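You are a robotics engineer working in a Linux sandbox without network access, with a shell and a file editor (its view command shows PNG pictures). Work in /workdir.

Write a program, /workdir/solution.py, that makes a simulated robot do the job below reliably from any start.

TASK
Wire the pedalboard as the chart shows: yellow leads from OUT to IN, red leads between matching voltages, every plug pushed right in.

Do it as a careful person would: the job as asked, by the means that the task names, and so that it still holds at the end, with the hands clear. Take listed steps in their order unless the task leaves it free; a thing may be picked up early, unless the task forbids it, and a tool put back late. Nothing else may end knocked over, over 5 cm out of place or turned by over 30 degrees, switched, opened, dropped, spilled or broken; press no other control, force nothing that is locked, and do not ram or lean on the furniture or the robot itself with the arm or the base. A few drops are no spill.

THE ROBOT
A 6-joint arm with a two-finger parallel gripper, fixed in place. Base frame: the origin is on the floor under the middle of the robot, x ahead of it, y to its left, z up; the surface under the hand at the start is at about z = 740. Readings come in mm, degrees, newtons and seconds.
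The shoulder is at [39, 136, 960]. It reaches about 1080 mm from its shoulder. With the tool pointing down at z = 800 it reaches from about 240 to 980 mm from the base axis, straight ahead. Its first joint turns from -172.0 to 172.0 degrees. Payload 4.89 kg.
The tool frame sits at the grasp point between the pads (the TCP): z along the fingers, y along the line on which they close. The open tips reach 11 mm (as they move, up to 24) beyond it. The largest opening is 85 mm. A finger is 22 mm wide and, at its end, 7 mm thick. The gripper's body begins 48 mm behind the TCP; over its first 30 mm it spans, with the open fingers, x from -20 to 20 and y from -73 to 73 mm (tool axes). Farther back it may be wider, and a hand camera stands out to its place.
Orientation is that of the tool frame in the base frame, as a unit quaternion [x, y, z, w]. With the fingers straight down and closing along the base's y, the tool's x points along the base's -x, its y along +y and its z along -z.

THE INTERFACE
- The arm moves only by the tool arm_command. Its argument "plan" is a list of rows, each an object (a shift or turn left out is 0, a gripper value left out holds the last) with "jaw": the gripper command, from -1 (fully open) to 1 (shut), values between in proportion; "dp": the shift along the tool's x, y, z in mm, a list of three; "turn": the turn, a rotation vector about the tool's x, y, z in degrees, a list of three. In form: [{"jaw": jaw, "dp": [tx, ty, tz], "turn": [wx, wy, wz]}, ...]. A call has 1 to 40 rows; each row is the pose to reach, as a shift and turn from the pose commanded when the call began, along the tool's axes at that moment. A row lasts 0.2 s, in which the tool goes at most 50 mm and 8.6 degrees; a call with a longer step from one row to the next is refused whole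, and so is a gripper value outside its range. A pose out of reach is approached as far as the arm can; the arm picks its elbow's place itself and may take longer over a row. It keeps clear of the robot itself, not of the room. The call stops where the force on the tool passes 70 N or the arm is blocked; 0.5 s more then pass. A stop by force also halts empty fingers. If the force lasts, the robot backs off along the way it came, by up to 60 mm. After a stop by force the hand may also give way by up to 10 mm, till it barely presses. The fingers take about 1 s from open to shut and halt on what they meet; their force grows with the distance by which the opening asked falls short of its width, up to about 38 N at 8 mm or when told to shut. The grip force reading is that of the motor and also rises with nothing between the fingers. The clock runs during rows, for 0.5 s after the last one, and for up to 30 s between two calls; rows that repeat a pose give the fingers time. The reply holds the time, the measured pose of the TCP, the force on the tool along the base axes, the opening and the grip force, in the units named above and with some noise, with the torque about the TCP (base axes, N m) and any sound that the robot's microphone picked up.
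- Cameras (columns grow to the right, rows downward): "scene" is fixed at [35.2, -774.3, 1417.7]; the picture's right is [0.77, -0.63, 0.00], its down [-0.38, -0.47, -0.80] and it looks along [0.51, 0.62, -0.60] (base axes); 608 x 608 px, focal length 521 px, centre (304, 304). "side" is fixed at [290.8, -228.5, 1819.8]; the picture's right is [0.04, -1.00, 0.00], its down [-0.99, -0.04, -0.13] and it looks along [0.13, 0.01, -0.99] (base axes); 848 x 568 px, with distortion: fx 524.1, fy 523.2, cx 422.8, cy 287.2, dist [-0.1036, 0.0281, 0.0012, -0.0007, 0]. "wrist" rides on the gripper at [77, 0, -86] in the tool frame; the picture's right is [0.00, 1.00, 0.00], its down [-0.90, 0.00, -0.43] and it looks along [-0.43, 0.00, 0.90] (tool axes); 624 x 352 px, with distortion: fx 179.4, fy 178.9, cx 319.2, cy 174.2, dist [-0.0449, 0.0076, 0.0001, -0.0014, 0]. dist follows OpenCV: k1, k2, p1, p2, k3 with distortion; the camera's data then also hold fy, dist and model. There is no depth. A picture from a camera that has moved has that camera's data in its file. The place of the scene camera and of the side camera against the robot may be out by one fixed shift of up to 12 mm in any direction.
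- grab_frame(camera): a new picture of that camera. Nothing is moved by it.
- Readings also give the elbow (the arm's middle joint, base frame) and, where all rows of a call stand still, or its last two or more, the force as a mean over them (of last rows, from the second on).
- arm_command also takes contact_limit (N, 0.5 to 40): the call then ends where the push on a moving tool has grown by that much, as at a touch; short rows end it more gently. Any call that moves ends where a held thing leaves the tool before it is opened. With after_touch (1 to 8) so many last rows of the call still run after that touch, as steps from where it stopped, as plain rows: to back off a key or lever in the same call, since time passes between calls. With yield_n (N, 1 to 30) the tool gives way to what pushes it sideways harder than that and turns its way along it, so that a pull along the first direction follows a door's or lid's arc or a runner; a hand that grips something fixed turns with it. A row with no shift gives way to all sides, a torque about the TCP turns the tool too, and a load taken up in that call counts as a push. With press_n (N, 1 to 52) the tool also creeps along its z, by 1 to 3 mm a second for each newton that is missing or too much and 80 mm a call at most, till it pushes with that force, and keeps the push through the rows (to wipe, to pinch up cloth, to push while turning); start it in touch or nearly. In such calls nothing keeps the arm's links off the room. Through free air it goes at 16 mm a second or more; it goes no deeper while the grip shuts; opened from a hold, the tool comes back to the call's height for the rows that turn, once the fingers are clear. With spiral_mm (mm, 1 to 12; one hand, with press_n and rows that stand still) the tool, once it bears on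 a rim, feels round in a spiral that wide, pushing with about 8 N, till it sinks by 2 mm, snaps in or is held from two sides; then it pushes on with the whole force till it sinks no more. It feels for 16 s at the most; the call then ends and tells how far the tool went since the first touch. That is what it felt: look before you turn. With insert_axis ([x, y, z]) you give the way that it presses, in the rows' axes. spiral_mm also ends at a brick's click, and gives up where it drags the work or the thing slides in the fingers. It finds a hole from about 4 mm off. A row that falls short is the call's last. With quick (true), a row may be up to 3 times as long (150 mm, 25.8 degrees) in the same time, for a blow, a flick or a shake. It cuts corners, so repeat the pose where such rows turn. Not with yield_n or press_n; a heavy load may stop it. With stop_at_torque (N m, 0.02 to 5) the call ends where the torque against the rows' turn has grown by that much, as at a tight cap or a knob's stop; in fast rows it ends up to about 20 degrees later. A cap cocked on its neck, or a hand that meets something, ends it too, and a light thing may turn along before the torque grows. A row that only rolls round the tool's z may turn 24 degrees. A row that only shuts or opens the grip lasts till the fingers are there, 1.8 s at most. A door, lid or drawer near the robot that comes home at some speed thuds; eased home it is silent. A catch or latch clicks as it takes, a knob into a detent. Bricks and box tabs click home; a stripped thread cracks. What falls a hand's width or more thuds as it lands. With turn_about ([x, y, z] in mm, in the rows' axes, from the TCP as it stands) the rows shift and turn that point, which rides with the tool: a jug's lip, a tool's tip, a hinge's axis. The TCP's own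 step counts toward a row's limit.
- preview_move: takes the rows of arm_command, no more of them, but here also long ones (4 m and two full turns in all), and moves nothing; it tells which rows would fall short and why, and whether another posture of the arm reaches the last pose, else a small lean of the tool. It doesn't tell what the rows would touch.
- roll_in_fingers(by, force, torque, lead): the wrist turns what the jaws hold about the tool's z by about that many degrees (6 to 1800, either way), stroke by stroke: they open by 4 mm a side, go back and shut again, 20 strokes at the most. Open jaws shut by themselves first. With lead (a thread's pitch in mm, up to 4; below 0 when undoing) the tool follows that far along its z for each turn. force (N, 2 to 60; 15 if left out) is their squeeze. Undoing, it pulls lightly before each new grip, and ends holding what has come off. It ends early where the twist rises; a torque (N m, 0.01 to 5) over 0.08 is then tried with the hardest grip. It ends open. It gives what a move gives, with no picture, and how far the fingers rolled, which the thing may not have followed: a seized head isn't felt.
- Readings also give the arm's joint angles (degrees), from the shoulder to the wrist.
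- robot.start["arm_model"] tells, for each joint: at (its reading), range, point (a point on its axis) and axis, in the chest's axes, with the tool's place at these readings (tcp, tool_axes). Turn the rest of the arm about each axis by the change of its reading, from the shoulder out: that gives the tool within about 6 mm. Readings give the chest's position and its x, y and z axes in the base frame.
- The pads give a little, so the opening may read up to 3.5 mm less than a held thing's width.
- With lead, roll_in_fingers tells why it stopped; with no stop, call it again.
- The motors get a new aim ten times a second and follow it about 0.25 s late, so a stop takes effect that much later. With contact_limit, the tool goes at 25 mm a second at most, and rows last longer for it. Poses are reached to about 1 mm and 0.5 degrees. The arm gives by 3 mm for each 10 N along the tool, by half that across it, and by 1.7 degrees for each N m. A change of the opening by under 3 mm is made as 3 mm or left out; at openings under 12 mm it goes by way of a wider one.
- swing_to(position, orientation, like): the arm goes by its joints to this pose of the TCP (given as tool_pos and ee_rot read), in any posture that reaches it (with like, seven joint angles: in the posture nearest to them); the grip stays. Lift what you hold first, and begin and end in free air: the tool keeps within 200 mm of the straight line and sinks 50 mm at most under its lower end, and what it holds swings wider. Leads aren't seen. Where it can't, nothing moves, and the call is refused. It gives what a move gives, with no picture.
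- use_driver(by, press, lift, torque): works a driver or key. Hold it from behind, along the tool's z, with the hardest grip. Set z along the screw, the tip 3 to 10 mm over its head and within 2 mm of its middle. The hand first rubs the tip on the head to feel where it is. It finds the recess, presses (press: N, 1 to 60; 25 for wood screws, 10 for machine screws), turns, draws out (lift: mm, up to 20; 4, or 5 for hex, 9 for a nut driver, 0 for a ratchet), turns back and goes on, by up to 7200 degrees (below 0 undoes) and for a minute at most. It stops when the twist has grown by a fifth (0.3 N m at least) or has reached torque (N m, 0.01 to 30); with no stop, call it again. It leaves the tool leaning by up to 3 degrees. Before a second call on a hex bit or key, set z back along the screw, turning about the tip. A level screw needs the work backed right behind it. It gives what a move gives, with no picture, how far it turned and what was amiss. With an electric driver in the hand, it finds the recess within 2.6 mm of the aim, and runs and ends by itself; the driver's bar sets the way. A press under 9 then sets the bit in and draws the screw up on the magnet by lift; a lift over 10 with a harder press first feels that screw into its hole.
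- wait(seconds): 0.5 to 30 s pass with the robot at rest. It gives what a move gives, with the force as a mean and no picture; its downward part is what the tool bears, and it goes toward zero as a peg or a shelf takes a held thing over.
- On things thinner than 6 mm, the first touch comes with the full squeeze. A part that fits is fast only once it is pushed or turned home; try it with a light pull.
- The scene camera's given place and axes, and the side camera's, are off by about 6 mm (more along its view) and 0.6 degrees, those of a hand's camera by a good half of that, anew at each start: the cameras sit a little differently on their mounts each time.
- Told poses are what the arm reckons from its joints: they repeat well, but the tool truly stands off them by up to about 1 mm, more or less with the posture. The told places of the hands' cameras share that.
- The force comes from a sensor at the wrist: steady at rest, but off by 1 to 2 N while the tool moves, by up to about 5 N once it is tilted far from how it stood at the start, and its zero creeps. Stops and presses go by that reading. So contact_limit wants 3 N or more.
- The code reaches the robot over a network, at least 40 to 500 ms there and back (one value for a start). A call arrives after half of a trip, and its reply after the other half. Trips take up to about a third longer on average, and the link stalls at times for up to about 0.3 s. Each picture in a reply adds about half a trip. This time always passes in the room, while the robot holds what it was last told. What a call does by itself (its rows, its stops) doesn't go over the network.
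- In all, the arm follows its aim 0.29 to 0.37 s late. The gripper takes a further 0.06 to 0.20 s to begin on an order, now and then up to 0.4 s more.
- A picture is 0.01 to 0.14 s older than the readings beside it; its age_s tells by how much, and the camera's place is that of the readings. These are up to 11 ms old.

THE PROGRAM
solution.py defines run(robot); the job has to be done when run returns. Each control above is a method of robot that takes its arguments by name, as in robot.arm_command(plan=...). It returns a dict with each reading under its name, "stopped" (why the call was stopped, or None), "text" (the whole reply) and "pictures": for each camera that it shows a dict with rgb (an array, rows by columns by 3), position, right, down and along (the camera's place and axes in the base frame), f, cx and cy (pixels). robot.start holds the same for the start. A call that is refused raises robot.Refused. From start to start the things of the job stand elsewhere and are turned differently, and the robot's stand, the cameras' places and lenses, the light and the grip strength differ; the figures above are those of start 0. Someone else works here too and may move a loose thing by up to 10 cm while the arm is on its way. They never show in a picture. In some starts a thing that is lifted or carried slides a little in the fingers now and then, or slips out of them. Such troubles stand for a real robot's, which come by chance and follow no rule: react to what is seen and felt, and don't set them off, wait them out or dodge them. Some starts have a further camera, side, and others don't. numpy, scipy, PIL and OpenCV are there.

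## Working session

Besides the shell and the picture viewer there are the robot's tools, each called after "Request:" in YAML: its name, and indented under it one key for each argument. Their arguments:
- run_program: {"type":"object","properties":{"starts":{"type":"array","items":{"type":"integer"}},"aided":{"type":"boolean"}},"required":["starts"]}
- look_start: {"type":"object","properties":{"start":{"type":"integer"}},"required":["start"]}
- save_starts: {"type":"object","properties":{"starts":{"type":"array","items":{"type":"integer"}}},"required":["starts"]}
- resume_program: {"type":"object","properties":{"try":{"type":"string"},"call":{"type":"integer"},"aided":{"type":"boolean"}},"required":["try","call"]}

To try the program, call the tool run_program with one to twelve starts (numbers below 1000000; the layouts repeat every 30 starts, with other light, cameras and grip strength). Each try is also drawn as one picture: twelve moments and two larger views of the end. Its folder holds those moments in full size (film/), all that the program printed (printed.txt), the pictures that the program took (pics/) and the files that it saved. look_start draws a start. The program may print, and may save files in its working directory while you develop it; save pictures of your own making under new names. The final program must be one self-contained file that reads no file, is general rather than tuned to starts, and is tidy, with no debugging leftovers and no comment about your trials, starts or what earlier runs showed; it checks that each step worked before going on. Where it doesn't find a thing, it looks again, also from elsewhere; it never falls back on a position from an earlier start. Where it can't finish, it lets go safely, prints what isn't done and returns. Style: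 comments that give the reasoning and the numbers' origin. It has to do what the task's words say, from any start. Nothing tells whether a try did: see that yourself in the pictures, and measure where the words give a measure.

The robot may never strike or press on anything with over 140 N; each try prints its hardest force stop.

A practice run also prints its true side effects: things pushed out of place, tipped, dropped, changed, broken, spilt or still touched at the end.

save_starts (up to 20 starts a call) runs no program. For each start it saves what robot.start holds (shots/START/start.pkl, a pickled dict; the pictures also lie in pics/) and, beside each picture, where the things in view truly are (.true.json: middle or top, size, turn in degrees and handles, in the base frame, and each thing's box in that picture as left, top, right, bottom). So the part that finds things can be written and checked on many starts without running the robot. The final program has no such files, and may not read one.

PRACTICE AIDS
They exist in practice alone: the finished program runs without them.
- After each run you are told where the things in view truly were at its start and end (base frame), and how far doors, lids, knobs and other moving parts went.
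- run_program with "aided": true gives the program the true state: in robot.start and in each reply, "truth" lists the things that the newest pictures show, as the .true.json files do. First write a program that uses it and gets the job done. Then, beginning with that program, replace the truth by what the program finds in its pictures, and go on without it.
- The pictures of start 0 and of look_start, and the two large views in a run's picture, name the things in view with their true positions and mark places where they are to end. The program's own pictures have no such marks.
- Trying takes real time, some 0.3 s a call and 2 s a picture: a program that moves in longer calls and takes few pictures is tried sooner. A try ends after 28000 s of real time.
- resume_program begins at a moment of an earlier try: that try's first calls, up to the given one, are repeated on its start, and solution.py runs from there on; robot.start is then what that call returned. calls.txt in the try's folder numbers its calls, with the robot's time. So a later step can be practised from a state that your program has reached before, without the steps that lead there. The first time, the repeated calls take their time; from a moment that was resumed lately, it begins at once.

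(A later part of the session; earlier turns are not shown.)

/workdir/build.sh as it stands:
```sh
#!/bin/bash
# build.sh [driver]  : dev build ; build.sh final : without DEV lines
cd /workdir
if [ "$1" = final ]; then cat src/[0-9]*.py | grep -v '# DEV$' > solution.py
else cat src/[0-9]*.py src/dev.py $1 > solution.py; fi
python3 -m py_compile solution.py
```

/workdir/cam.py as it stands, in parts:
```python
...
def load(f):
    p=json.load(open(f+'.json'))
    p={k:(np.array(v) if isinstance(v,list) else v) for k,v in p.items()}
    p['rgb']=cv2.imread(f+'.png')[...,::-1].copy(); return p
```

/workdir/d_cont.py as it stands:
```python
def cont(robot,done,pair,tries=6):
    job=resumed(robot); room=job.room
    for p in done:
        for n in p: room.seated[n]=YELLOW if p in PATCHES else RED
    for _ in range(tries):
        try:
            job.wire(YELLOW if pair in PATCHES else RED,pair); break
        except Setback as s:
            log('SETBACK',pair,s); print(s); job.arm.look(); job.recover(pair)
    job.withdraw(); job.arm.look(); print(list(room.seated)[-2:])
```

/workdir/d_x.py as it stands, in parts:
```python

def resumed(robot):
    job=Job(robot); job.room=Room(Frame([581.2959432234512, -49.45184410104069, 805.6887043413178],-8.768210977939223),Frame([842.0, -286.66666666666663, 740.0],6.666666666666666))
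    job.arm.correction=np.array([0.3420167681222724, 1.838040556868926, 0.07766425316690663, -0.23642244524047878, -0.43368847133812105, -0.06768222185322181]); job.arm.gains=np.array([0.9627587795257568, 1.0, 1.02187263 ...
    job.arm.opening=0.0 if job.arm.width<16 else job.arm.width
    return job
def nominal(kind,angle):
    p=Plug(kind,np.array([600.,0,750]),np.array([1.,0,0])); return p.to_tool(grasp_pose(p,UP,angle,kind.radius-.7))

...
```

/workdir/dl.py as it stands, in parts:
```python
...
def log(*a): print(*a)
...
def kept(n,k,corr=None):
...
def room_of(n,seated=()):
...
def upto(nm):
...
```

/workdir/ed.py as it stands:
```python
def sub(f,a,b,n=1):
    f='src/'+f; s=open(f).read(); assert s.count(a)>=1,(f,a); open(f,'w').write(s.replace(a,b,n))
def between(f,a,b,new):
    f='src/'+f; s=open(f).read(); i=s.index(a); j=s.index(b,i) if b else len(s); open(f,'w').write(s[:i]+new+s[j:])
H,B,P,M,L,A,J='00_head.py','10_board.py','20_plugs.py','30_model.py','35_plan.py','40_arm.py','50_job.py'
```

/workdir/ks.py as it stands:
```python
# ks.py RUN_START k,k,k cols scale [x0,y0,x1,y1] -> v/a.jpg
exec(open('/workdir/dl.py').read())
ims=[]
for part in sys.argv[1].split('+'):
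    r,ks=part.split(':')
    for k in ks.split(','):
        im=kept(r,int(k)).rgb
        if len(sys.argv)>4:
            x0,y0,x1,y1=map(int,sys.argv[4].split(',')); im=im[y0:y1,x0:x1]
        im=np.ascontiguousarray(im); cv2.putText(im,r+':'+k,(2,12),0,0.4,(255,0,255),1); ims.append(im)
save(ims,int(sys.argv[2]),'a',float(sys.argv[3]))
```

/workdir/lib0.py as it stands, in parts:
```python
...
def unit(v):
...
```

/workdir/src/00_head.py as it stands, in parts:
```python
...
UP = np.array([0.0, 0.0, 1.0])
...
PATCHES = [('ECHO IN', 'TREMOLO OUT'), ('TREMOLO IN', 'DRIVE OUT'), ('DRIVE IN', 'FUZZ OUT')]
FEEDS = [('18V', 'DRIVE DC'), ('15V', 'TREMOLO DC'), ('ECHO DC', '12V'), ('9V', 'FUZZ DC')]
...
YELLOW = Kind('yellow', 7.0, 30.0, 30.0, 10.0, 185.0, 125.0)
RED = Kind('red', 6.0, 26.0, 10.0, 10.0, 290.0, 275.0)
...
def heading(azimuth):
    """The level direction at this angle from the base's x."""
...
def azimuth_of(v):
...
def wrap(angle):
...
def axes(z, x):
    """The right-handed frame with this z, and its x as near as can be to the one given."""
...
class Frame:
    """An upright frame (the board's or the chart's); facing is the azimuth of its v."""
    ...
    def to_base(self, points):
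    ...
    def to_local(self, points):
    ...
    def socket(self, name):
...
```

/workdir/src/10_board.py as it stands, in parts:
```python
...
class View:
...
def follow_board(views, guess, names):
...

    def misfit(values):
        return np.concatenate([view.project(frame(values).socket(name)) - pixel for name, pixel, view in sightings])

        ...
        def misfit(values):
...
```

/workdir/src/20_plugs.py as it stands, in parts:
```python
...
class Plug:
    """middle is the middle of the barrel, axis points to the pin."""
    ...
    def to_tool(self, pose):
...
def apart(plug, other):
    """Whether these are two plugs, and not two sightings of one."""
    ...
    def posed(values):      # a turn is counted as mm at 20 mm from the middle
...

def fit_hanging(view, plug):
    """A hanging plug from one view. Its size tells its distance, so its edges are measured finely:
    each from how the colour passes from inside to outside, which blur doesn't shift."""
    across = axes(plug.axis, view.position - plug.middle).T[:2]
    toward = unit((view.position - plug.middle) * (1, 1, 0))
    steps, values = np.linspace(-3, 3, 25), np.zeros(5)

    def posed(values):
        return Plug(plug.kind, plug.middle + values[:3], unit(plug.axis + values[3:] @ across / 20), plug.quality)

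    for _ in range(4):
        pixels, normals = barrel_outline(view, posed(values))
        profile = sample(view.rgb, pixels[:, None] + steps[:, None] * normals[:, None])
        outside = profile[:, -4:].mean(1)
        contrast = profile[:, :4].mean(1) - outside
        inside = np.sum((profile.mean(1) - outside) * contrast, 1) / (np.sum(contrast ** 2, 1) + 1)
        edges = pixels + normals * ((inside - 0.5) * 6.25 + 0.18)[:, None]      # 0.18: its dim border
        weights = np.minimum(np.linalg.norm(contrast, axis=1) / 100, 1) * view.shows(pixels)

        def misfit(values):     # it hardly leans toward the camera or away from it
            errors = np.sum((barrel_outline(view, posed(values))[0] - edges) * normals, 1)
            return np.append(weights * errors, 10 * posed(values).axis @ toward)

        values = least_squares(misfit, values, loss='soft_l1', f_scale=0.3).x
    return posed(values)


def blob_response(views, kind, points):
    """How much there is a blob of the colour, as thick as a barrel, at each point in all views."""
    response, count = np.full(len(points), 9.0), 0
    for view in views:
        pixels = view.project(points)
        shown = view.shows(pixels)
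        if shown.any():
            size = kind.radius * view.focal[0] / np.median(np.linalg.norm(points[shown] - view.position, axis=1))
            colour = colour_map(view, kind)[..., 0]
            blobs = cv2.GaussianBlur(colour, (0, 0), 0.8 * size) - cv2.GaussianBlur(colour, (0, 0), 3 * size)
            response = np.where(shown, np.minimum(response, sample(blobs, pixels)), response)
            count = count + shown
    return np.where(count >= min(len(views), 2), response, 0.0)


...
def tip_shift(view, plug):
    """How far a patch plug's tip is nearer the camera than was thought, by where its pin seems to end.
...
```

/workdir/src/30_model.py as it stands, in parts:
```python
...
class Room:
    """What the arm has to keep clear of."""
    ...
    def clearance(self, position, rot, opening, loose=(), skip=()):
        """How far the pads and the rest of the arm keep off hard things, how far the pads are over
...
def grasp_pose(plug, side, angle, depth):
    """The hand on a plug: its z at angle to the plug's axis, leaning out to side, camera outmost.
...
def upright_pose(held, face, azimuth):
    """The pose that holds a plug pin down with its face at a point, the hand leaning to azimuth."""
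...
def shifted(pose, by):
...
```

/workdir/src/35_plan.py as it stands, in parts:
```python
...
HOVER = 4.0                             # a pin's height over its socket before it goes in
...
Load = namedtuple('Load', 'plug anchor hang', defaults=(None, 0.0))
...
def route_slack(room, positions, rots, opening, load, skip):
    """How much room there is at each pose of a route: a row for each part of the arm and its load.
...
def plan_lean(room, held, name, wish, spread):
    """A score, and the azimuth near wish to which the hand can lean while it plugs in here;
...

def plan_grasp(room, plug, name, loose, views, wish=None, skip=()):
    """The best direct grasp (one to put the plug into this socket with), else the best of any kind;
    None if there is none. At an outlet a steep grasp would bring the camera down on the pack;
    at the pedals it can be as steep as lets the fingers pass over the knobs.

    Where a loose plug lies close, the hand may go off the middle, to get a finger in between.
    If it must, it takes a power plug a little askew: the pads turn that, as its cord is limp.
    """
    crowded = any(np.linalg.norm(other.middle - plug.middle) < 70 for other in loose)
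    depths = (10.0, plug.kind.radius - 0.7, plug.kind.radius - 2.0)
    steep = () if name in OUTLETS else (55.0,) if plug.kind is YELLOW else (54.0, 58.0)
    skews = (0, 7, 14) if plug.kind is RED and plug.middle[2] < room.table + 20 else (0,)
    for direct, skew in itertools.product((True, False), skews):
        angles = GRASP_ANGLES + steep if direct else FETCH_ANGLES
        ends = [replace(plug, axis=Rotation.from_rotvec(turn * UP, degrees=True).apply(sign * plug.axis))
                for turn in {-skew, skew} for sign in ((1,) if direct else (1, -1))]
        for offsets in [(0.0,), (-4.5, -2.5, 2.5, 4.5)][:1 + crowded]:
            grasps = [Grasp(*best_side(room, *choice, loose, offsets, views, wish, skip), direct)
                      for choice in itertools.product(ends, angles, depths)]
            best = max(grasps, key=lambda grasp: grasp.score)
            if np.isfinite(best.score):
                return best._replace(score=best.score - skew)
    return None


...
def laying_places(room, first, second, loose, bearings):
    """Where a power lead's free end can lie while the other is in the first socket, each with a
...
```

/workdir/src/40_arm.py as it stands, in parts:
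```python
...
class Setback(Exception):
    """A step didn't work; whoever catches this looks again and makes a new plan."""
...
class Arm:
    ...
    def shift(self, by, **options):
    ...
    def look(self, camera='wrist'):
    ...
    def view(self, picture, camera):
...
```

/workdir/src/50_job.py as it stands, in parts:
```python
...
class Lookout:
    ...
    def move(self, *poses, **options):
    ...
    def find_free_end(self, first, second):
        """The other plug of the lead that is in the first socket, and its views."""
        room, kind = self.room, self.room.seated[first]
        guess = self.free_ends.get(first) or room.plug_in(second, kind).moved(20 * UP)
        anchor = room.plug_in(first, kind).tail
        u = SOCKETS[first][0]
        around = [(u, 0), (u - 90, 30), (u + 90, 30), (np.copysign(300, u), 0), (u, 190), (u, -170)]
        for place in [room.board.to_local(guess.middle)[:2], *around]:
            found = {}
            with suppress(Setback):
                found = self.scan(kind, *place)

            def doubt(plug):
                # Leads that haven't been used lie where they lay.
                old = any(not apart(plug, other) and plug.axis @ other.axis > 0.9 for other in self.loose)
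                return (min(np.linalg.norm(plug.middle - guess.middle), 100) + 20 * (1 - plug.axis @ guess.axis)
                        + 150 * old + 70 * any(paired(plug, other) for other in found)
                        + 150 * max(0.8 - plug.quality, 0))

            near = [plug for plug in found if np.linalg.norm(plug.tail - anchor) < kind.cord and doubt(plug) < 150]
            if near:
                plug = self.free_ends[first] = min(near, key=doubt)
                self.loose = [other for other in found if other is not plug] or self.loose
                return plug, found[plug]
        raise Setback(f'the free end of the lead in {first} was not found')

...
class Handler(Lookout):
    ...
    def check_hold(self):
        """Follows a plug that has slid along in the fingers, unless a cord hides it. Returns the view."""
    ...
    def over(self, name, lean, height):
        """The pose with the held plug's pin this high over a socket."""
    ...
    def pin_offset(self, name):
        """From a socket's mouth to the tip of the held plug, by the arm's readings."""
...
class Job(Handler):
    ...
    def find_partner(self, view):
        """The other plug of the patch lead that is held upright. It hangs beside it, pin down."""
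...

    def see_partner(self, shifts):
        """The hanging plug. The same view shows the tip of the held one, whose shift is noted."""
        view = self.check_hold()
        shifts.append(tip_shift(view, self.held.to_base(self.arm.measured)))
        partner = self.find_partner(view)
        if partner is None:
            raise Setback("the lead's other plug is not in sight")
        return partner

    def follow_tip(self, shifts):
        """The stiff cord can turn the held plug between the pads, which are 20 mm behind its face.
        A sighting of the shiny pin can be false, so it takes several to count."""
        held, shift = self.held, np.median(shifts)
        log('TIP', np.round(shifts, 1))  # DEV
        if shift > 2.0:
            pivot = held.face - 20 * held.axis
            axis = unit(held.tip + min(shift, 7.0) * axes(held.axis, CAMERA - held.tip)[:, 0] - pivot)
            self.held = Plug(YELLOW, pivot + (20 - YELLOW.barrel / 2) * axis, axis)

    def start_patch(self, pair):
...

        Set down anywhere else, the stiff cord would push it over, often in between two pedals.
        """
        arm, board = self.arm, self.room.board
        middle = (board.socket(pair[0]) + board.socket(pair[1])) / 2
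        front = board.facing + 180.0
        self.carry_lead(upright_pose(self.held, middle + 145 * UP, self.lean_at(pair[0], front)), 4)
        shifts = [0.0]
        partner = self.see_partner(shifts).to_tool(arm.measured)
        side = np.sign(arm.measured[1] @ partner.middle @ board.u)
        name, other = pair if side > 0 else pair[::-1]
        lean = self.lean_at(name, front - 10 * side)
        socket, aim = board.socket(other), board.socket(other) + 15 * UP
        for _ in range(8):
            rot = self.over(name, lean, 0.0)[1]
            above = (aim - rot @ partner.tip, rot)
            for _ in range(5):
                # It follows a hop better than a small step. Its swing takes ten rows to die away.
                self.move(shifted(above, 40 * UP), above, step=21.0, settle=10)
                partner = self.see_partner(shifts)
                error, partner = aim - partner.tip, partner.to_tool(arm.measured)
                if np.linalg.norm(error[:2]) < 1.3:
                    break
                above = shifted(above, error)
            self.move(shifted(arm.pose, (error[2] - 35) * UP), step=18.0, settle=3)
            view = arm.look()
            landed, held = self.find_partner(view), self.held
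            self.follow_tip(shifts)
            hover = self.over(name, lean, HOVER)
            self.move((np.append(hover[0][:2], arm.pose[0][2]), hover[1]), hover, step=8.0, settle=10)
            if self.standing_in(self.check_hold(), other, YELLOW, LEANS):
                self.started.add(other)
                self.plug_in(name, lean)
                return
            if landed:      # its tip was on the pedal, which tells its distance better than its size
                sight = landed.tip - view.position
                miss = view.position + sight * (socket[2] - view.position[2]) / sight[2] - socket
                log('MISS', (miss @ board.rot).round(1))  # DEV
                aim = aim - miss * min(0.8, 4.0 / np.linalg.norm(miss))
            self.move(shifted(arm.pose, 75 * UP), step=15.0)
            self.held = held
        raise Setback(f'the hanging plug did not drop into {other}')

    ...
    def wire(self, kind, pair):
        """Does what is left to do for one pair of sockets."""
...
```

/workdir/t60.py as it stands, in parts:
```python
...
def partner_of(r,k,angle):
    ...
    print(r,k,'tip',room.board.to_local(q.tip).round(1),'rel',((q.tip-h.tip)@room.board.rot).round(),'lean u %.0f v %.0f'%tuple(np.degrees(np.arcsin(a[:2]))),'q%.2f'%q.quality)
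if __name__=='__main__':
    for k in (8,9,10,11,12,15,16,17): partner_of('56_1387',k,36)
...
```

```bash
cd /workdir && cat > t65.py <<'EOF'
exec(open('dl.py').read())
B=pickle.load(open('boards.pkl','rb'))
for s,azs in ((21,(61,309,39)),(29,(61,46,39)),(12,(68,60)),(0,(61,))):
    o,f,co,cf=B[s]; room=Room(Frame(o,f),Frame(co,cf))
    for nm in upto('FUZZ DC'): room.seated[nm]=YELLOW if any(nm in q for q in PATCHES) else RED
    print(s,o.round(),[(round(azimuth_of(p.axis)-f)%360,round(sc,1)) for sc,p in laying_places(room,'9V','FUZZ DC',[],np.arange(0,360,7.5))[:8]])
    for az in azs:
        away=heading(f+az); m=np.append((room.board.socket('9V')+252*away)[:2],room.table+6); r=[]
        for side in (-30,0,30):
          for t in (-8,0,8):
            pl=Plug(RED,m+side*np.cross(UP,away),heading(f+az+t)); g=plan_grasp(room,pl,'FUZZ DC',[],[])
            r.append('-' if not g else '%s%+d/w%d'%('D' if g.direct else 'f',round(wrap(azimuth_of(g.pose[1][:,0])-f-az-t)),room.clearance(*g.pose,24.).wrist))
        print('  ',az,*r)
EOF
python3 t65.py
```

```text
21 [577. -51. 805.] [(309, np.float64(12.8)), (301, np.float64(11.7)), (249, np.float64(10.7)), (256, np.float64(10.3)), (241, np.float64(9.9)), (264, np.float64(8.8)), (294, np.float64(8.2)), (61, np.float64(6.8))]
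   61 D+0/w-21 D+0/w-6 D+0/w11 D+7/w-25 D+0/w-24 D+0/w-8 D+0/w-27 D+0/w-27 D+0/w-19
   309 D+0/w9 D+0/w1 D+0/w0 D+0/w27 D+0/w15 D+0/w7 D+0/w25 D+0/w23 D+0/w24
   39 - - - - - f-166/w110 D+0/w-24 D+0/w-17 D+0/w-20
29 [711.   3. 805.] [(249, np.float64(11.7)), (256, np.float64(11.4)), (241, np.float64(10.1)), (264, np.float64(9.8)), (271, np.float64(8.3)), (46, np.float64(6.9)), (61, np.float64(6.7)), (54, np.float64(6.6))]
   61 D+0/w-21 D+0/w-5 D+0/w11 D+7/w-25 D+0/w-24 D+0/w-8 D+0/w-27 D+0/w-27 D+0/w-19
   46 D+0/w-1 D-7/w0 D-14/w1 D+0/w-19 D+0/w-10 D+0/w2 D+14/w-18 D+0/w-27 D+0/w-15
   39 - - - D+0/w-8 D+0/w-1 D-7/w0 D+0/w-23 D+0/w-16 D+0/w-6
12 [ 705. -200.  805.] [(248, np.float64(8.0)), (255, np.float64(7.5)), (240, np.float64(7.1)), (277, np.float64(4.7)), (68, np.float64(4.3)), (262, np.float64(3.9)), (270, np.float64(2.6)), (60, np.float64(-0.4))]
   68 D+0/w-9 D-7/w-8 D-14/w-8 D+0/w-8 D+0/w2 D+0/w5 f-180/w74 f-180/w68 f-180/w50
   60 f+7/w72 f+0/w72 f-180/w75 D+0/w-9 D-7/w-10 D-14/w-10 D+0/w-20 D+0/w-6 D+0/w0
0 [ 524. -157.  805.] [(301, np.float64(12.4)), (61, np.float64(12.1)), (294, np.float64(11.3)), (54, np.float64(10.4)), (286, np.float64(10.0)), (46, np.float64(8.8)), (279, np.float64(7.4)), (249, np.float64(6.2))]
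   61 D+0/w-14 D+0/w-23 D+0/w5 D+0/w-7 D+0/w-4 D+0/w0 D+0/w-17 D+0/w-5 D+0/w7
```

```bash
cd /workdir && python3 - <<'EOF'
from ed import *
sub(J,'''        for place in [room.board.to_local(guess.middle)[:2], *around]:
''','''        # The plugs of other leads lie where they lay.
        known = [end for name, end in self.free_ends.items() if name != first]
        if any(room.seated.keys().isdisjoint(pair) for pair in (PATCHES if kind is YELLOW else FEEDS)):
            known += self.loose
        for place in [room.board.to_local(guess.middle)[:2], *around]:
''')
sub(J,'''                # Leads that haven't been used lie where they lay.
                old = any(not apart(plug, other) and plug.axis @ other.axis > 0.9 for other in self.loose)
''','''                old = any(not apart(plug, other) and plug.axis @ other.axis > 0.9 for other in known)
''')
EOF
cat > t66.py <<'EOF'
src=open('t60.py').read().split("if __name__")[0]
exec(src)
import inspect
code=open('src/20_plugs.py').read(); i=code.index('def fit_hanging'); j=code.index('def blob_response')
exec(code[i:j].replace('10 * posed(values).axis @ toward','0.1 * posed(values).axis @ toward').replace('range(4)','range(8)'))
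for k in (8,9,10,11,12,15,16,17): partner_of('56_1387',k,36)
for k in (35,36,37,38,39,40,41,42,43,44,50,51,52,69,70,71): partner_of('56_1387',k,48)
for k in (79,80,83,84,85,86,90,91,130,134,135,136): partner_of('56_1387',k,36)
EOF
python3 t66.py; grep -v "^   t\|RESYNC" runs/056_start1387/log.txt | grep "GRASP\|SETB\|STANDING\|PUT" | cut -c1-70 | awk '/STANDING/{if($4=="0")printf "(%s,%s) ",$5,$6;next}{print}' | sed -n 6,70p
```

```text
56_1387 8 tip [-135.1   11.9   69.4] rel [-30.  12. -46.] lean u 11 v -3 q1.02
56_1387 9 tip [-123.6   -0.9   15.8] rel [-29.   8. -46.] lean u 12 v -0 q1.02
56_1387 10 tip [-125.7   -3.6   14.4] rel [-28.   7. -46.] lean u 13 v -2 q1.02
56_1387 11 tip [-132.3   10.4   -3.3] rel [-34.  21. -30.] lean u 4 v 16 q1.04
56_1387 12 tip [-125.    -3.    -1.6] rel [-42.  -6.  -5.] lean u 3 v -3 q0.90
56_1387 15 tip [-127.5   -3.1   15.2] rel [-27.   5. -46.] lean u 14 v -3 q1.02
56_1387 16 tip [-127.2   -0.2   -8. ] rel [-26.   8. -35.] lean u 10 v 0 q1.04
56_1387 17 tip [-128.    -0.3   -8.9] rel [-45.  -3. -13.] lean u 1 v 2 q1.05
56_1387 35 tip [-26.3  17.1  70. ] rel [-27.  16. -47.] lean u 7 v 12 q1.02
56_1387 36 tip [-33.1   7.7  16.9] rel [-37.  15. -48.] lean u 1 v 15 q1.02
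56_1387 37 tip [-23.3   2.   16.4] rel [-36.  13. -50.] lean u 2 v 14 q1.03
56_1387 38 tip [-26.9   5.   15.6] rel [-38.  14. -52.] lean u 1 v 14 q1.02
56_1387 39 tip [-24.6   3.2  16.1] rel [-37.  14. -54.] lean u 1 v 14 q1.01
56_1387 40 tip [-27.3   6.8   0.1] rel [-40.  18. -36.] lean u -0 v 17 q1.04
56_1387 41 tip [-21.4  -4.8  -0.7] rel [-45.  -6.  -6.] lean u -0 v -1 q0.98
56_1387 42 tip [-26.4   7.5  18.4] rel [-38.  15. -54.] lean u 1 v 14 q1.02
56_1387 43 tip [-18.7  -6.   -0. ] rel [-31.   1. -37.] lean u 12 v -5 q1.03
56_1387 44 tip [-20.   -4.4  -0.2] rel [-43.  -6.  -5.] lean u 2 v -5 q0.96
56_1387 50 tip [-28.    8.8  16.5] rel [-38.  13. -58.] lean u 2 v 13 q1.01
56_1387 51 tip [-24.9   7.   -2. ] rel [-35.  11. -43.] lean u 5 v 11 q1.03
56_1387 52 tip [-19.9  -3.9  -0.1] rel [-44.  -5.  -6.] lean u 4 v -4 q0.96
56_1387 69 tip [-29.4   9.2  16.5] rel [-38.  13. -65.] lean u 2 v 13 q1.01
56_1387 70 tip [-24.6   6.3  -3. ] rel [-33.  10. -50.] lean u 8 v 8 q1.04
56_1387 71 tip [-21.2  -1.3  -0.4] rel [-45.  -2.  -5.] lean u 5 v -3 q0.96
56_1387 79 tip [23.2 -1.8 78. ] rel [ 23.  -2. -38.] lean u -21 v -3 q0.99
56_1387 80 tip [27.  11.2 13.1] rel [ 30.   9. -41.] lean u -11 v 15 q0.99
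56_1387 83 tip [20.5  0.3 14.7] rel [ 24.   4. -47.] lean u -17 v 8 q0.97
56_1387 84 tip [23.1 -2.7 14.2] rel [ 24.   1. -48.] lean u -19 v 5 q0.97
56_1387 85 tip [29.   3.7 -1.3] rel [ 30.   8. -29.] lean u -15 v 12 q0.99
56_1387 86 tip [-14.6 -17.3 -18.4] rel [  7. -22. -23.] lean u -33 v -7 q1.05
56_1387 90 tip [17.3 -1.8 14.8] rel [ 23.  -1. -48.] lean u -20 v 3 q0.98
56_1387 91 tip [24.9  7.2 -0.6] rel [ 31.   8. -28.] lean u -12 v 15 q1.02
56_1387 130 tip [-18.9  16.1  55.9] rel [-19.  16. -60.] lean u 19 v 8 q1.02
56_1387 134 tip [-23.2   0.3  13.8] rel [-26.  13. -64.] lean u 18 v 8 q0.95
56_1387 135 tip [ -9.8 -24.3   7.2] rel [-13. -12. -37.] lean u 35 v -15 q1.02
56_1387 136 tip [ 15.1 -13.7 -15.6] rel [ -7. -17. -19.] lean u 36 v -9 q1.05
GRASP 9.8 [-30.  42.  -0.] 48.0 True 
(-30.625,-1.1) (-30.375,0.6) (-30.625,0.2) (-30.625,0.6) (-30.625,-0.8) (-30.625,0.3) (-30.375,0.4) (-30.625,1.2) SETBACK ('TREMOLO IN', 'DRIVE OUT') the hanging plug did not drop into
PUT (319 -45 -57.5 az360 el-0 q1.00)
GRASP 7.8 [20. 54.  0.] 36.0 True 
(0.875,-21.8) (1.125,-20.4) (0.625,-21.4) (0.375,-22.3) (0.125,-22.2) (0.375,-22.7) SETBACK ('TREMOLO IN', 'DRIVE OUT') the hanging plug did not drop into
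PUT (440 -1 -57.2 az360 el-0 q1.00)
GRASP 11.6 [-35.  54.  -0.] 36.0 True 
(-1.375,26.5) (-1.375,25.8) (-1.375,26.3) (-1.375,26.8) (-1.875,27.4) (-1.625,26.8) (-1.875,26.2) (-1.625,27.1) SETBACK ('TREMOLO IN', 'DRIVE OUT') the hanging plug did not drop into
PUT (320 -8 -44.6 az0 el0 q1.00)
GRASP 9.6 [14. 61.  0.] 42.0 True 
SETBACK ('TREMOLO IN', 'DRIVE OUT') the lead's other plug is not in si
PUT (440 44 -55.8 az360 el0 q1.00)
GRASP 10.7 [295.  25.  -0.] 125.0 False 
PUT (320 -46 -55.1 az360 el0 q1.00)
GRASP 6.7 [ 1. 48.  0.] 55.0 True 
SETBACK ('TREMOLO IN', 'DRIVE OUT') the plug sits askew in the fingers
PUT (380 0 -56.3 az30 el-0 q1.00)
GRASP 15.7 [276.  35.  -0.] 125.0 False 
PUT (321 -45 -56.6 az0 el0 q1.00)
GRASP 11.6 [-1. 54. -0.] 36.0 True 
(-21.375,-1.2) (-11.625,-1.3) (-0.375,-1.8) (-20.875,-0.8) GRASP 21.6 [181. -36.   0.] 36.0 True 
(-0.375,-1.2) GRASP 10.1 [296.  54.  -0.] 36.0 True 
GRASP 5.9 [32. 32.  0.] 58.0 True 
(-4.625,-0.1) (-1.125,-0.2) GRASP 10.1 [278.  54.  -0.] 36.0 True 
GRASP 7.4 [38. 36.  0.] 54.0 True 
(-5.375,-0.1) (-1.375,-0.3) GRASP 10.1 [263.  54.  -0.] 36.0 True 
(-4.875,0.0) (-0.375,-0.0) GRASP 8.8 [72. 48.  0.] 42.0 True 
GRASP 10.1 [283.  54.  -0.] 36.0 True 
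GRASP 9.6 [56. 54.  0.] 36.0 True 
(-4.625,-2.2) (-0.375,-1.5) (-1.625,-1.2) (-1.375,0.7) (-1.375,-1.2) (-0.875,0.5) (-0.875,-1.7) (-0.875,-0.3) (-2.375,0.6) (-0.875,-0.1) (-1.375,0.2) (-1.625,-0.3) (-3.375,3.0) GRASP 14.3 [62. 42.  0.] 48.0 True 
SETBACK ('TREMOLO IN', 'DRIVE OUT') the lead's other plug is not in si
PUT (-321 0 -55.7 az180 el-0 q1.00)
GRASP -0.1 [83. 18.  0.] 72.0 False 
PUT (-381 -46 -57.0 az210 el-0 q1.00)
GRASP 11.0 [347.  38.  -0.] 48.0 True 
SETBACK ('TREMOLO IN', 'DRIVE OUT') the lead's other plug is not in si
PUT (-325 89 -48.4 az270 el0 q1.00)
GRASP 10.7 [168.  48.   0.] 42.0 True 
SETBACK ('TREMOLO IN', 'DRIVE OUT') the lead's other plug is not in si
PUT (-327 -0 -43.5 az270 el0 q1.00)
GRASP 11.8 [292.  57.  -0.] 48.0 True 
(-0.625,37.1) SETBACK ('TREMOLO IN', 'DRIVE OUT') the hanging plug did not drop into
PUT (-446 42 -44.7 az300 el-0 q1.00)
GRASP 6.9 [304.  59.  -0.] 48.0 True 
(-1.125,28.0) (-1.625,22.1) SETBACK ('TREMOLO IN', 'DRIVE OUT') the hanging plug did not drop into
PUT (-320 0 -56.2 az180 el0 q1.00)
GRASP 11.7 [180.  59.   0.] 48.0 True 
(-0.625,26.5) (-1.125,29.4) (-1.125,27.2) (-0.875,27.8) SETBACK ('TREMOLO IN', 'DRIVE OUT') the hanging plug did not drop into
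PUT (-326 135 -45.4 az270 el0 q1.00)
(-2.625,-0.0) (-1.875,0.0) (-2.125,1.7) (-1.125,0.7) (0.375,0.1) (-1.375,-2.5) (-1.125,1.8) (-0.625,-0.2) (0.875,0.2) (-1.625,-0.5) (-3.125,3.0) (-0.375,-0.9) GRASP 8.7 [187.  35.  -0.] 125.0 False 
PUT (-440 181 -53.1 az300 el-0 q1.00)
GRASP 8.8 [62. 35.  0.] 125.0 False 
PUT (-445 87 -46.3 az300 el0 q1.00)
GRASP 12.6 [311.  60.  -0.] 42.0 True 
(-1.125,28.1) SETBACK ('TREMOLO IN', 'DRIVE OUT') the lead's other plug is not in si
PUT (-320 -40 -44.7 az180 el0 q1.00)
GRASP 5.4 [294.  42.  -0.] 48.0 True 
SETBACK ('TREMOLO IN', 'DRIVE OUT') the lead's other plug is not in si
PUT (-320 92 -52.6 az270 el-0 q1.00)
GRASP 9.8 [174.  42.   0.] 48.0 True 
SETBACK ('TREMOLO IN', 'DRIVE OUT') the lead's other plug is not in si
PUT (-323 1 -48.4 az270 el-0 q1.00)
```

```bash
cd /workdir && python3 - <<'EOF'
from ed import *
sub(P,'def fit_hanging(view, plug):','def fit_hanging(view, plug, trust=10.0):')
sub(P,'''which blur doesn't shift."""
    across = axes(plug.axis, view.position - plug.middle).T[:2]
    toward''','''which blur doesn't shift.

    A lean toward the camera shows badly, and is rare; trust is the weight given to there being none.
    """
    across = axes(plug.axis, view.position - plug.middle).T[:2]
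    toward''')
sub(P,'def misfit(values):     # it hardly leans toward the camera or away from it','def misfit(values):')
sub(P,'10 * posed(values).axis @ toward','trust * posed(values).axis @ toward')
EOF
cat > t67.py <<'EOF'
import os
os.environ['OMP_NUM_THREADS']=os.environ['OPENBLAS_NUM_THREADS']='1'
exec(open('dl.py').read())
from multiprocessing import Pool
def one(f):
    m=re.search(r'(\d+)_start(\d+)',f); r='%d_%s'%(int(m[1]),m[2]); L=[l for l in open(f) if not l.startswith(('   t','RESYNC'))]
    if not any(l.startswith('CAL') for l in L): return []
    room=room_of(r); out=[]; k=0; ang=36; n=0
    for i,l in enumerate(L):
        if l.startswith('   k'): k=int(l[4:].split()[0])
        if l.startswith('GRASP'): ang=float(l.split(']')[1].split()[0]); n=0
        if l.startswith('TIP'):
            n+=1; rest=''
            for x in L[i+1:i+12]:
                rest+=x
                if x.startswith(('PROBE','MISS','SETB')): break
            ok='PROBE' in rest; st=re.search(r'STANDING \S+ \S+ 0 (\S+) (\S+)',rest)
            res='in' if ok else 'mouth' if st and float(st[1])<-28 and abs(float(st[2]))<1.6 else 'gap' if st and abs(float(st[2]))>15 else 'off'
            try: v=kept(r,k-1)
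            except Exception: continue
            j=Job.__new__(Job); j.room=room
            class A: pass
            j.arm=A(); j.arm.measured=v.d['tool']
            p=Plug(YELLOW,np.array([600.,0,750]),np.array([1.,0,0])); j.held=p.to_tool(grasp_pose(p,UP,ang,6.3))
            q=j.find_partner(v)
            if q is None: continue
            fr=fit_hanging(v,q,0.1); h=j.held.to_base(j.arm.measured); rel=(q.tip-h.tip)@room.board.rot; s=-np.sign(rel[0])
            out.append((r,n,res,*(np.degrees(np.arcsin((q.axis@room.board.rot)[:2]))*(s,1)),*(np.degrees(np.arcsin((fr.axis@room.board.rot)[:2]))*(s,1)),abs(rel[0]),rel[1],rel[2],ang))
    return out
if __name__=='__main__':
    R=sum(Pool(2).map(one,sorted(glob.glob('runs/0[45]*_start*/log.txt'))),[]); pickle.dump(R,open('drops2.pkl','wb'))
    from collections import Counter
    N=[x for x in R if x[0]!='56_1387']; print(len(N),Counter(x[2] for x in N),Counter(x[1] for x in N if x[2]=='in'))
    A=np.array([x[3:] for x in N]); ok=np.array([x[2]=='in' for x in N])
    print(np.percentile(A,[0,5,50,95,100],axis=0).round())
    for nm,c,bins in (('u',A[:,0],(-20,0,4,8,11,14,40)),('vfree',A[:,3],(-40,-8,-3,3,8,13,40)),('tot',np.hypot(A[:,2],A[:,3]),(0,5,9,12,15,18,60))):
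        print(nm,[(a,int(((c>=a)&(c<b)).sum()),round(ok[(c>=a)&(c<b)].mean(),2)) for a,b in zip(bins,bins[1:]) if ((c>=a)&(c<b)).any()])
EOF
time python3 t67.py
```

```text
164 Counter({'in': 141, 'mouth': 14, 'off': 9}) Counter({1: 125, 2: 12, 3: 3, 6: 1})
[[  4.   2.  -1. -16.  28. -11. -68.  36.]
 [  7.   3.   3.  -5.  29.  -1. -57.  36.]
 [ 10.   5.  10.   4.  32.   3. -49.  36.]
 [ 11.   6.  15.  13.  35.  10. -44.  55.]
 [ 13.  15.  22.  19.  38.  21. -41.  55.]]
u [(4, 14, np.float64(0.57)), (8, 145, np.float64(0.88)), (11, 5, np.float64(1.0))]
vfree [(-40, 6, np.float64(0.5)), (-8, 9, np.float64(0.89)), (-3, 52, np.float64(0.88)), (3, 68, np.float64(0.94)), (8, 18, np.float64(0.89)), (13, 11, np.float64(0.36))]
tot [(5, 3, np.float64(1.0)), (9, 103, np.float64(0.9)), (12, 36, np.float64(0.86)), (15, 14, np.float64(0.71)), (18, 8, np.float64(0.5))]
real	0m23.699s
user	0m36.213s
sys	0m0.798s
```

```bash
cd /workdir && python3 - <<'EOF'
from ed import *
between(J,'    def see_partner(self','    def follow_tip(self','''    def see_partner(self, shifts, slants):
        """The hanging plug. Its slant is noted, and the shift of the held one's tip."""
        view = self.check_hold()
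        shifts.append(tip_shift(view, self.held.to_base(self.arm.measured)))
        partner = self.find_partner(view)
        if partner is None:
            raise Setback("the lead's other plug is not in sight")
        slants.append(np.degrees(np.cross(UP, fit_hanging(view, partner, 0.1).axis)))
        return partner

''')
sub(J,'''        partner = self.see_partner(shifts).to_tool(arm.measured)
''','''        partner = self.see_partner(shifts, []).to_tool(arm.measured)
''')
sub(J,'''        socket, aim = board.socket(other), board.socket(other) + 15 * UP
        for _ in range(8):
            rot = self.over(name, lean, 0.0)[1]
            above = (aim - rot @ partner.tip, rot)
''','''        socket, aim, swing = board.socket(other), board.socket(other) + 15 * UP, np.zeros(3)
        for _ in range(8):
            rot = Rotation.from_rotvec(swing, degrees=True).as_matrix() @ self.over(name, lean, 0.0)[1]
            above, slants = (aim - rot @ partner.tip, rot), []
            if route_slack(self.room, above[0][None] - 35 * UP, rot[None], 14.0, Load(self.held), pair).min() < 0:
                raise Setback('the lead hangs too badly')
''')
sub(J,'partner = self.see_partner(shifts)\n','partner = self.see_partner(shifts, slants)\n')
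sub(J,'''            if landed:      # its tip''','''            slant = np.median(slants, 0)
            log('SLANT', (np.array(slants) @ board.rot)[:, :2].round().tolist(), (swing @ board.rot).round())  # DEV
            if np.linalg.norm(slant) > 13 and np.linalg.norm(swing) < 25:
                # A twisted cord holds it too much aslant for the jack, which the hand makes up for.
                swing, aim = swing + slant, socket + 15 * UP
                swing *= min(30 / np.linalg.norm(swing), 1.0)
            elif landed:    # its tip''')
EOF
cat > t68.py <<'EOF'
exec(open('dl.py').read())
B=pickle.load(open('boards.pkl','rb'))
p=Plug(YELLOW,np.array([600.,0,750]),np.array([1.,0,0]))
res={}
for s in range(0,30):
  o,f,co,cf=B[s]
  for pair in PATCHES:
    room=Room(Frame(o,f),Frame(co,cf)); b=room.board
    for nm in upto(pair[0]): room.seated[nm]=YELLOW
    for ang in (36,48,55):
      held=p.to_tool(grasp_pose(p,UP,ang,6.3))
      for side in (1,-1):
        name,other=pair if side>0 else pair[::-1]
        le=plan_lean(room,held,name,f+180-10*side,75)
        if not le: continue
        rot0=upright_pose(held,b.socket(name),le.azimuth)[1]
        tip=held.tip+(b.rot@(30*side,5,-41))@rot0
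        for key,sw in (('0',(0,0,0)),('in20',(0,-20*side,0)),('in30',(0,-30*side,0)),('back15',(-15,-5*side,0)),('front15',(15,-5*side,0))):
            rot=Rotation.from_rotvec(b.rot@sw,degrees=True).as_matrix()@rot0
            pos=b.socket(other)+15*UP-rot@tip
            sl=route_slack(room,pos[None]-35*UP,rot[None],14.,Load(held),pair)
            res.setdefault((ang,key),[]).append((sl.min(),sl.argmin()))
for k,v in res.items():
    v=np.array(v); print(k,np.percentile(v[:,0],[0,10,50]).round(),np.bincount(v[v[:,0]<0,1].astype(int)))
print(np.cross(UP,unit((-0.3,0,-1))))
EOF
python3 t68.py; grep -n "k03[01] \|k07[45] \|k12[67] " -B1 runs/056_start1387/log.txt | cut -c1-60; grep -n grab runs/056_start1387/calls.txt | sed -n '30p;74p;126p'
```

```text
(36, '0') [21. 21. 21.] []
(36, 'in20') [8. 8. 8.] []
(36, 'in30') [1. 1. 1.] []
(36, 'back15') [ 5.  5. 18.] []
(36, 'front15') [-101.   16.   16.] [0 9]
(48, '0') [21. 21. 21.] []
(48, 'in20') [8. 8. 8.] []
(48, 'in30') [1. 1. 1.] []
(48, 'back15') [ 1.  7. 18.] []
(48, 'front15') [-101.   16.   16.] [ 0 12]
(55, '0') [-101.   21.   21.] [0 3]
(55, 'in20') [-101.    8.    8.] [0 3]
(55, 'in30') [-101.    1.    1.] [0 3]
(55, 'back15') [12. 12. 18.] []
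(55, 'front15') [-101.   16.   16.] [ 0 12]
[-0.         -0.28734789  0.        ]
153-   t181 (5.4/0.2) 10r  p [561.4, -386.4, 960.7] F [-0.8,
154:   k030 wrist
--
156-   t183 (3.4/0.7) 6r  p [563.9, -575.8, 882.9] F [-0.8, 
157:   k031 wrist
--
322-   t377 (3.4/0.2) 10r  p [553.5, -352.9, 960.2] F [-1.1,
323:   k074 wrist
--
325-   t380 (3.5/0.7) 5r  p [510.0, -484.2, 882.5] F [-0.7, 
326:   k075 wrist
--
528-   t606 (2.5/0.2) 10r  p [553.1, -353.0, 960.6] F [-0.2,
529:   k126 wrist
--
531-   t608 (2.7/0.6) 7r  p [556.0, -603.8, 882.6] F [-0.2, 
532:   k127 wrist
102:102 180.7 s grab_frame
207:207 376.9 s grab_frame
328:328 605.7 s grab_frame
```

```bash
cd /workdir && python3 - <<'EOF'
from ed import *
sub(J,'''            rot = Rotation.from_rotvec(swing, degrees=True).as_matrix() @ self.over(name, lean, 0.0)[1]
            above, slants = (aim - rot @ partner.tip, rot), []
            if route_slack(self.room, above[0][None] - 35 * UP, rot[None], 14.0, Load(self.held), pair).min() < 0:
                raise Setback('the lead hangs too badly')
''','''            rot = plan_swing(self.room, self.held, partner, socket - 20 * UP, self.over(name, lean, 0.0)[1], swing)
            above, slants = (aim - rot @ partner.tip, rot), []
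''')
sub(J,'''            self.move(shifted(arm.pose, (error[2] - 35) * UP), step=18.0, settle=3)
''','''            drop = min(35 - error[2], self.pin_offset(name)[2] - HOVER)
            self.move(shifted(arm.pose, -drop * UP), step=18.0, settle=3)
''')
sub(L,'''def plan_grasp(''','''def plan_swing(room, held, partner, point, rot, swing):
    """The hand's rotation, turned by as much of swing as there is room for with the hanging plug's
    tip at this point."""
    rots = Rotation.from_rotvec(np.linspace(1, 0.2, 5)[:, None] * swing, degrees=True).as_matrix() @ rot
    free = route_slack(room, point - rots @ partner.tip, rots, 14.0, Load(held), ()).min(0) > HOVER
    return rots[np.argmax(free)] if free.any() else rot


def plan_grasp(''')
EOF
python3 mkres.py 56_1387 > pre1387.py; cat pre1387.py d_cont.py > d_x.py; cat >> d_x.py <<'EOF'
def run(robot):
    job=resumed(robot); room=job.room; pair=PATCHES[1]
    for n in PATCHES[0]: room.seated[n]=YELLOW
    t=robot.start['time']; u,v,az=(380,-1,30) if t<200 else (319,-45,0) if t<400 else (440,-1,0)
    job.put=Plug(YELLOW,room.board.to_base([u,v,-58]),heading(room.board.facing+az)),-70.
    job.maybe_tied=lambda plug,seen: room.board.to_local(plug.middle)[1]>80
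    for _ in range(1):
        try:
            job.wire(YELLOW,pair); break
        except Setback as s:
            log('SETBACK',pair,s); print(s); job.arm.look()
    print(list(room.seated)[-2:])
EOF
./build.sh d_x.py
```

```text
(no output)
```

Request:
resume_program:
  try: "056_start1387"
  call: 102

```text
start 1387: the program ran to its end; ended at 416 s after 142 calls; force stops 0; side effects: none; picture: runs/060_start1387/film.png
truly, at the start (base frame, mm): yellow patch lead middle [484.0, -527.0, 747.0]; yellow patch plug middle [524.0, -461.0, 750.0], turned -59.0 degrees; yellow patch plug middle [549.0, -489.0, 747.0], turned -63.0 degrees; yellow patch lead middle [630.0, -535.0, 744.0]; yellow patch plug middle [628.0, -453.0, 747.0], turned -7.0 degrees; yellow patch plug middle [665.0, -459.0, 747.0], turned 158.0 degrees; yellow patch lead middle [751.0, -537.0, 744.0]; yellow patch plug middle [723.0, -459.0, 747.0], turned 25.0 degrees; yellow patch plug middle [765.0, -455.0, 747.0], turned 168.0 degrees; red power lead middle [485.0, 212.0, 742.0]; red power plug middle [486.0, 115.0, 746.0], turned 25.0 degrees; red power plug middle [526.0, 125.0, 746.0], turned 179.0 degrees; red power lead middle [598.0, 248.0, 742.0]; red power plug middle [565.0, 157.0, 746.0], turned 5.0 degrees; red power plug middle [606.0, 152.0, 746.0], turned 159.0 degrees; red power lead middle [663.0, 197.0, 742.0]
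truly, at the end (base frame, mm): yellow patch lead middle [613.0, -162.0, 891.0]; yellow patch plug middle [615.0, -141.0, 811.0], turned 177.0 degrees; yellow patch plug middle [615.0, -187.0, 811.0], turned -179.0 degrees; yellow patch lead middle [618.0, -58.0, 891.0]; yellow patch plug middle [614.0, -81.0, 811.0], turned 15.0 degrees; yellow patch plug middle [613.0, -36.0, 811.0], turned 9.0 degrees; yellow patch lead middle [751.0, -537.0, 744.0]; yellow patch plug middle [723.0, -459.0, 747.0], turned 25.0 degrees; yellow patch plug middle [765.0, -455.0, 747.0], turned 168.0 degrees; red power lead middle [485.0, 212.0, 742.0]; red power plug middle [486.0, 115.0, 746.0], turned 25.0 degrees; red power plug middle [526.0, 125.0, 746.0], turned 179.0 degrees; red power lead middle [598.0, 248.0, 742.0]; red power plug middle [565.0, 157.0, 746.0], turned 5.0 degrees; red power plug middle [606.0, 152.0, 746.0], turned 159.0 degrees; red power lead middle [663.0, 197.0, 742.0]
['DRIVE OUT', 'TREMOLO IN']
```

Request:
resume_program:
  try: "056_start1387"
  call: 207

```text
start 1387: the program ran to its end; ended at 518 s after 90 calls; force stops 0; side effects: none; picture: runs/061_start1387/film.png
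truly, at the start (base frame, mm): yellow patch lead middle [484.0, -527.0, 747.0]; yellow patch plug middle [524.0, -461.0, 750.0], turned -59.0 degrees; yellow patch plug middle [549.0, -489.0, 747.0], turned -63.0 degrees; yellow patch lead middle [630.0, -535.0, 744.0]; yellow patch plug middle [628.0, -453.0, 747.0], turned -7.0 degrees; yellow patch plug middle [665.0, -459.0, 747.0], turned 158.0 degrees; yellow patch lead middle [751.0, -537.0, 744.0]; yellow patch plug middle [723.0, -459.0, 747.0], turned 25.0 degrees; yellow patch plug middle [765.0, -455.0, 747.0], turned 168.0 degrees; red power lead middle [485.0, 212.0, 742.0]; red power plug middle [486.0, 115.0, 746.0], turned 25.0 degrees; red power plug middle [526.0, 125.0, 746.0], turned 179.0 degrees; red power lead middle [598.0, 248.0, 742.0]; red power plug middle [565.0, 157.0, 746.0], turned 5.0 degrees; red power plug middle [606.0, 152.0, 746.0], turned 159.0 degrees; red power lead middle [663.0, 197.0, 742.0]
truly, at the end (base frame, mm): yellow patch lead middle [611.0, -162.0, 891.0]; yellow patch plug middle [615.0, -141.0, 811.0], turned -175.0 degrees; yellow patch plug middle [615.0, -187.0, 811.0], turned -170.0 degrees; yellow patch lead middle [618.0, -58.0, 891.0]; yellow patch plug middle [614.0, -81.0, 811.0], turned 15.0 degrees; yellow patch plug middle [613.0, -36.0, 811.0], turned 9.0 degrees; yellow patch lead middle [751.0, -537.0, 744.0]; yellow patch plug middle [723.0, -459.0, 747.0], turned 25.0 degrees; yellow patch plug middle [765.0, -455.0, 747.0], turned 168.0 degrees; red power lead middle [485.0, 212.0, 742.0]; red power plug middle [486.0, 115.0, 746.0], turned 25.0 degrees; red power plug middle [526.0, 125.0, 746.0], turned 179.0 degrees; red power lead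 middle [598.0, 248.0, 742.0]; red power plug middle [565.0, 157.0, 746.0], turned 5.0 degrees; red power plug middle [606.0, 152.0, 746.0], turned 159.0 degrees; red power lead middle [663.0, 197.0, 742.0]
['DRIVE OUT', 'TREMOLO IN']
```

```bash
cd /workdir; for r in 060 061; do echo == $r; grep -v "^   t\|RESYNC\|HOLD\|PUSH" runs/${r}_start1387/log.txt | cut -c1-170 | tr '\n' ' ' | sed 's/   k\([0-9]*\) wrist /[\1] /g; s/TIP/\nTIP/g'; echo; done
```

```text
== 060
[001] SCAN yellow 380 -1 ['(427 0 -58.5 az330 el0 q0.99)', '(381 -1 -58.5 az32 el0 q0.96)', '(307 102 -58.5 az95 el0 q0.94)'] [002] SCAN yellow 340 -40 ['(427 1 -58.5 az329 el0 q0.99)', '(307 102 -58.5 az94 el0 q0.95)', '(381 -1 -58.5 az30 el0 q0.91)'] [003] SCAN yellow 340 130 ['(304 145 -58.5 az95 el0 q0.97)', '(308 104 -58.5 az94 el0 q0.96)', '(426 0 -58.5 az329 el0 q0.92)'] [004] FIT 2 (427 1 -59.0 az330 el0 q1.01) [005] FIT 3 (427 0 -59.2 az330 el1 q1.02) GRASP 9.7 [-29.  42.  -0.] 48.0 True  [006] [007] [008] [009] 
TIP [ 0.  -3.8 -3.2 -2.6] [010] STANDING TREMOLO IN 0 -30.375 -2.0 0.92  SLANT [[-14.0, 1.0], [-14.0, 1.0]] [0. 0. 0.] [011] [012] [013] [014] 
TIP [ 0.  -3.8 -3.2 -2.6 -0.2 -2.  -2.6] [015] STANDING TREMOLO IN 0 -29.625 5.3 0.99  SLANT [[-11.0, -1.0], [-13.0, -0.0], [-10.0, 1.0]] [-14.   1.   0.] MISS [ 2.3 -7.1  0. ] [016] [017] [018] [019] [020] 
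TIP [ 0.  -3.8 -3.2 -2.6 -0.2 -2.  -2.6 -2.  -1.4 -2.6 -2. ] [021] STANDING TREMOLO IN 0 -30.375 4.7 0.95  SLANT [[-9.0, 1.0], [-11.0, 1.0], [-10.0, 1.0], [-11.0, 1.0]] [-14.   1.   0.] MISS [ 0.7 -0.8  0. ] [022] [023] 
TIP [ 0.  -3.8 -3.2 -2.6 -0.2 -2.  -2.6 -2.  -1.4 -2.6 -2.  -2. ] [024] STANDING TREMOLO IN 0 -29.875 3.5 0.95  SLANT [[-8.0, 2.0]] [-14.   1.   0.] MISS [-0.2 -1.3  0. ] [025] [026] [027] [028] [029] [030] 
TIP [ 0.  -3.8 -3.2 -2.6 -0.2 -2.  -2.6 -2.  -1.4 -2.6 -2.  -2.  -1.4 -1.4  -2.  -0.8 -0.8] [031] STANDING TREMOLO IN 0 -29.875 3.5 0.93  SLANT [[-10.0, 1.0], [-1.0, 5.0], [-10.0, 2.0], [-8.0, 2.0], [-7.0, 3.0]] [-14.   1.   0.] MISS [-0.4  2.5  0. ] [032] [033] [034] 
TIP [ 0.  -3.8 -3.2 -2.6 -0.2 -2.  -2.6 -2.  -1.4 -2.6 -2.  -2.  -1.4 -1.4  -2.  -0.8 -0.8 -1.4 -1.4] [035] STANDING TREMOLO IN 0 -30.125 1.7 0.89  SLANT [[-5.0, 3.0], [-9.0, 2.0]] [-14.   1.   0.] MISS [0.7 0.6 0. ] [036] [037] [038] [039] [040] [041] 
TIP [ 0.  -3.8 -3.2 -2.6 -0.2 -2.  -2.6 -2.  -1.4 -2.6 -2.  -2.  -1.4 -1.4  -2.  -0.8 -0.8 -1.4 -1.4 -2.  -1.4 -2.6 -2.  -2. ] [042] STANDING TREMOLO IN 0 -22.875 -0.3 1.03  PROBE 0 0 3.1 [ 0.2  0.1 -5.4] [0.1 0.4 0.2] [043] [044] STANDING DRIVE OUT 0 -10.875 -0.3 1.03  PRESS 7.3 0.0 FELT 3.0 [045] STANDING DRIVE OUT 0 -0.625 -0.5 1.04  [046] STANDING TREMOLO IN 0 -21.875 -0.8 0.84  GRASP 21.6 [181. -36.   0.] 36.0 True  [047] [048] STANDING TREMOLO IN 0 -11.625 -1.8 0.9  PRESS 7.3 0.0 FELT 2.6 [049] STANDING TREMOLO IN 0 -0.875 -0.7 0.96  
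== 061
[001] SCAN yellow 319 -45 ['(337 -28 -58.5 az35 el0 q0.84)', '(307 102 -58.5 az94 el0 q0.80)', '(320 -50 -58.5 az358 el0 q0.67)'] [002] SCAN yellow 340 -40 ['(307 102 -58.5 az94 el0 q0.93)', '(337 -28 -58.5 az35 el0 q0.85)', '(320 -50 -58.5 az359 el0 q0.83)'] [003] SCAN yellow 340 130 ['(308 103 -58.5 az94 el0 q0.95)', '(304 145 -58.5 az95 el0 q0.87)', '(338 -29 -58.5 az35 el0 q0.78)', '(320 -54 -58.5 az169 el0 q0.77)'] [004] FIT 2 (320 -48 -57.5 az358 el7 q0.77) [005] FIT 3 (320 -49 -57.9 az358 el6 q0.82) GRASP 9.9 [-2. 54. -0.] 36.0 True  [006] [007] [008] [009] [010] [011] [012] 
TIP [0.  2.  4.4 4.4 4.4 4.4 4.4] [013] STANDING TREMOLO IN 6 -22.625 -0.4 1.02  PROBE 0 0 3.5 [ 0.2  0.6 -6. ] [ 0.2 -0.2  0.7] [014] [015] STANDING DRIVE OUT 0 -10.375 -0.5 0.97  PRESS 7.3 0.0 FELT 4.4 [016] STANDING DRIVE OUT 0 -2.125 -0.2 0.98  PRESS 7.3 0.0 FELT 0.3 [017] STANDING DRIVE OUT 0 -0.625 -0.1 0.97  [018] STANDING TREMOLO IN 0 -20.875 -0.3 0.87  GRASP 21.6 [181. -36.   0.] 36.0 True  [019] [020] STANDING TREMOLO IN 0 -10.625 -1.3 0.95  PRESS 7.6 0.0 FELT 2.1 [021] STANDING TREMOLO IN 0 -0.375 -0.5 0.96  
```

```bash
cd /workdir && python3 ks.py 60_1387:22,23,24,33,34,35,40,41,42 3 3 280,60,470,230
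```

```text
(1530, 1710, 3)
```

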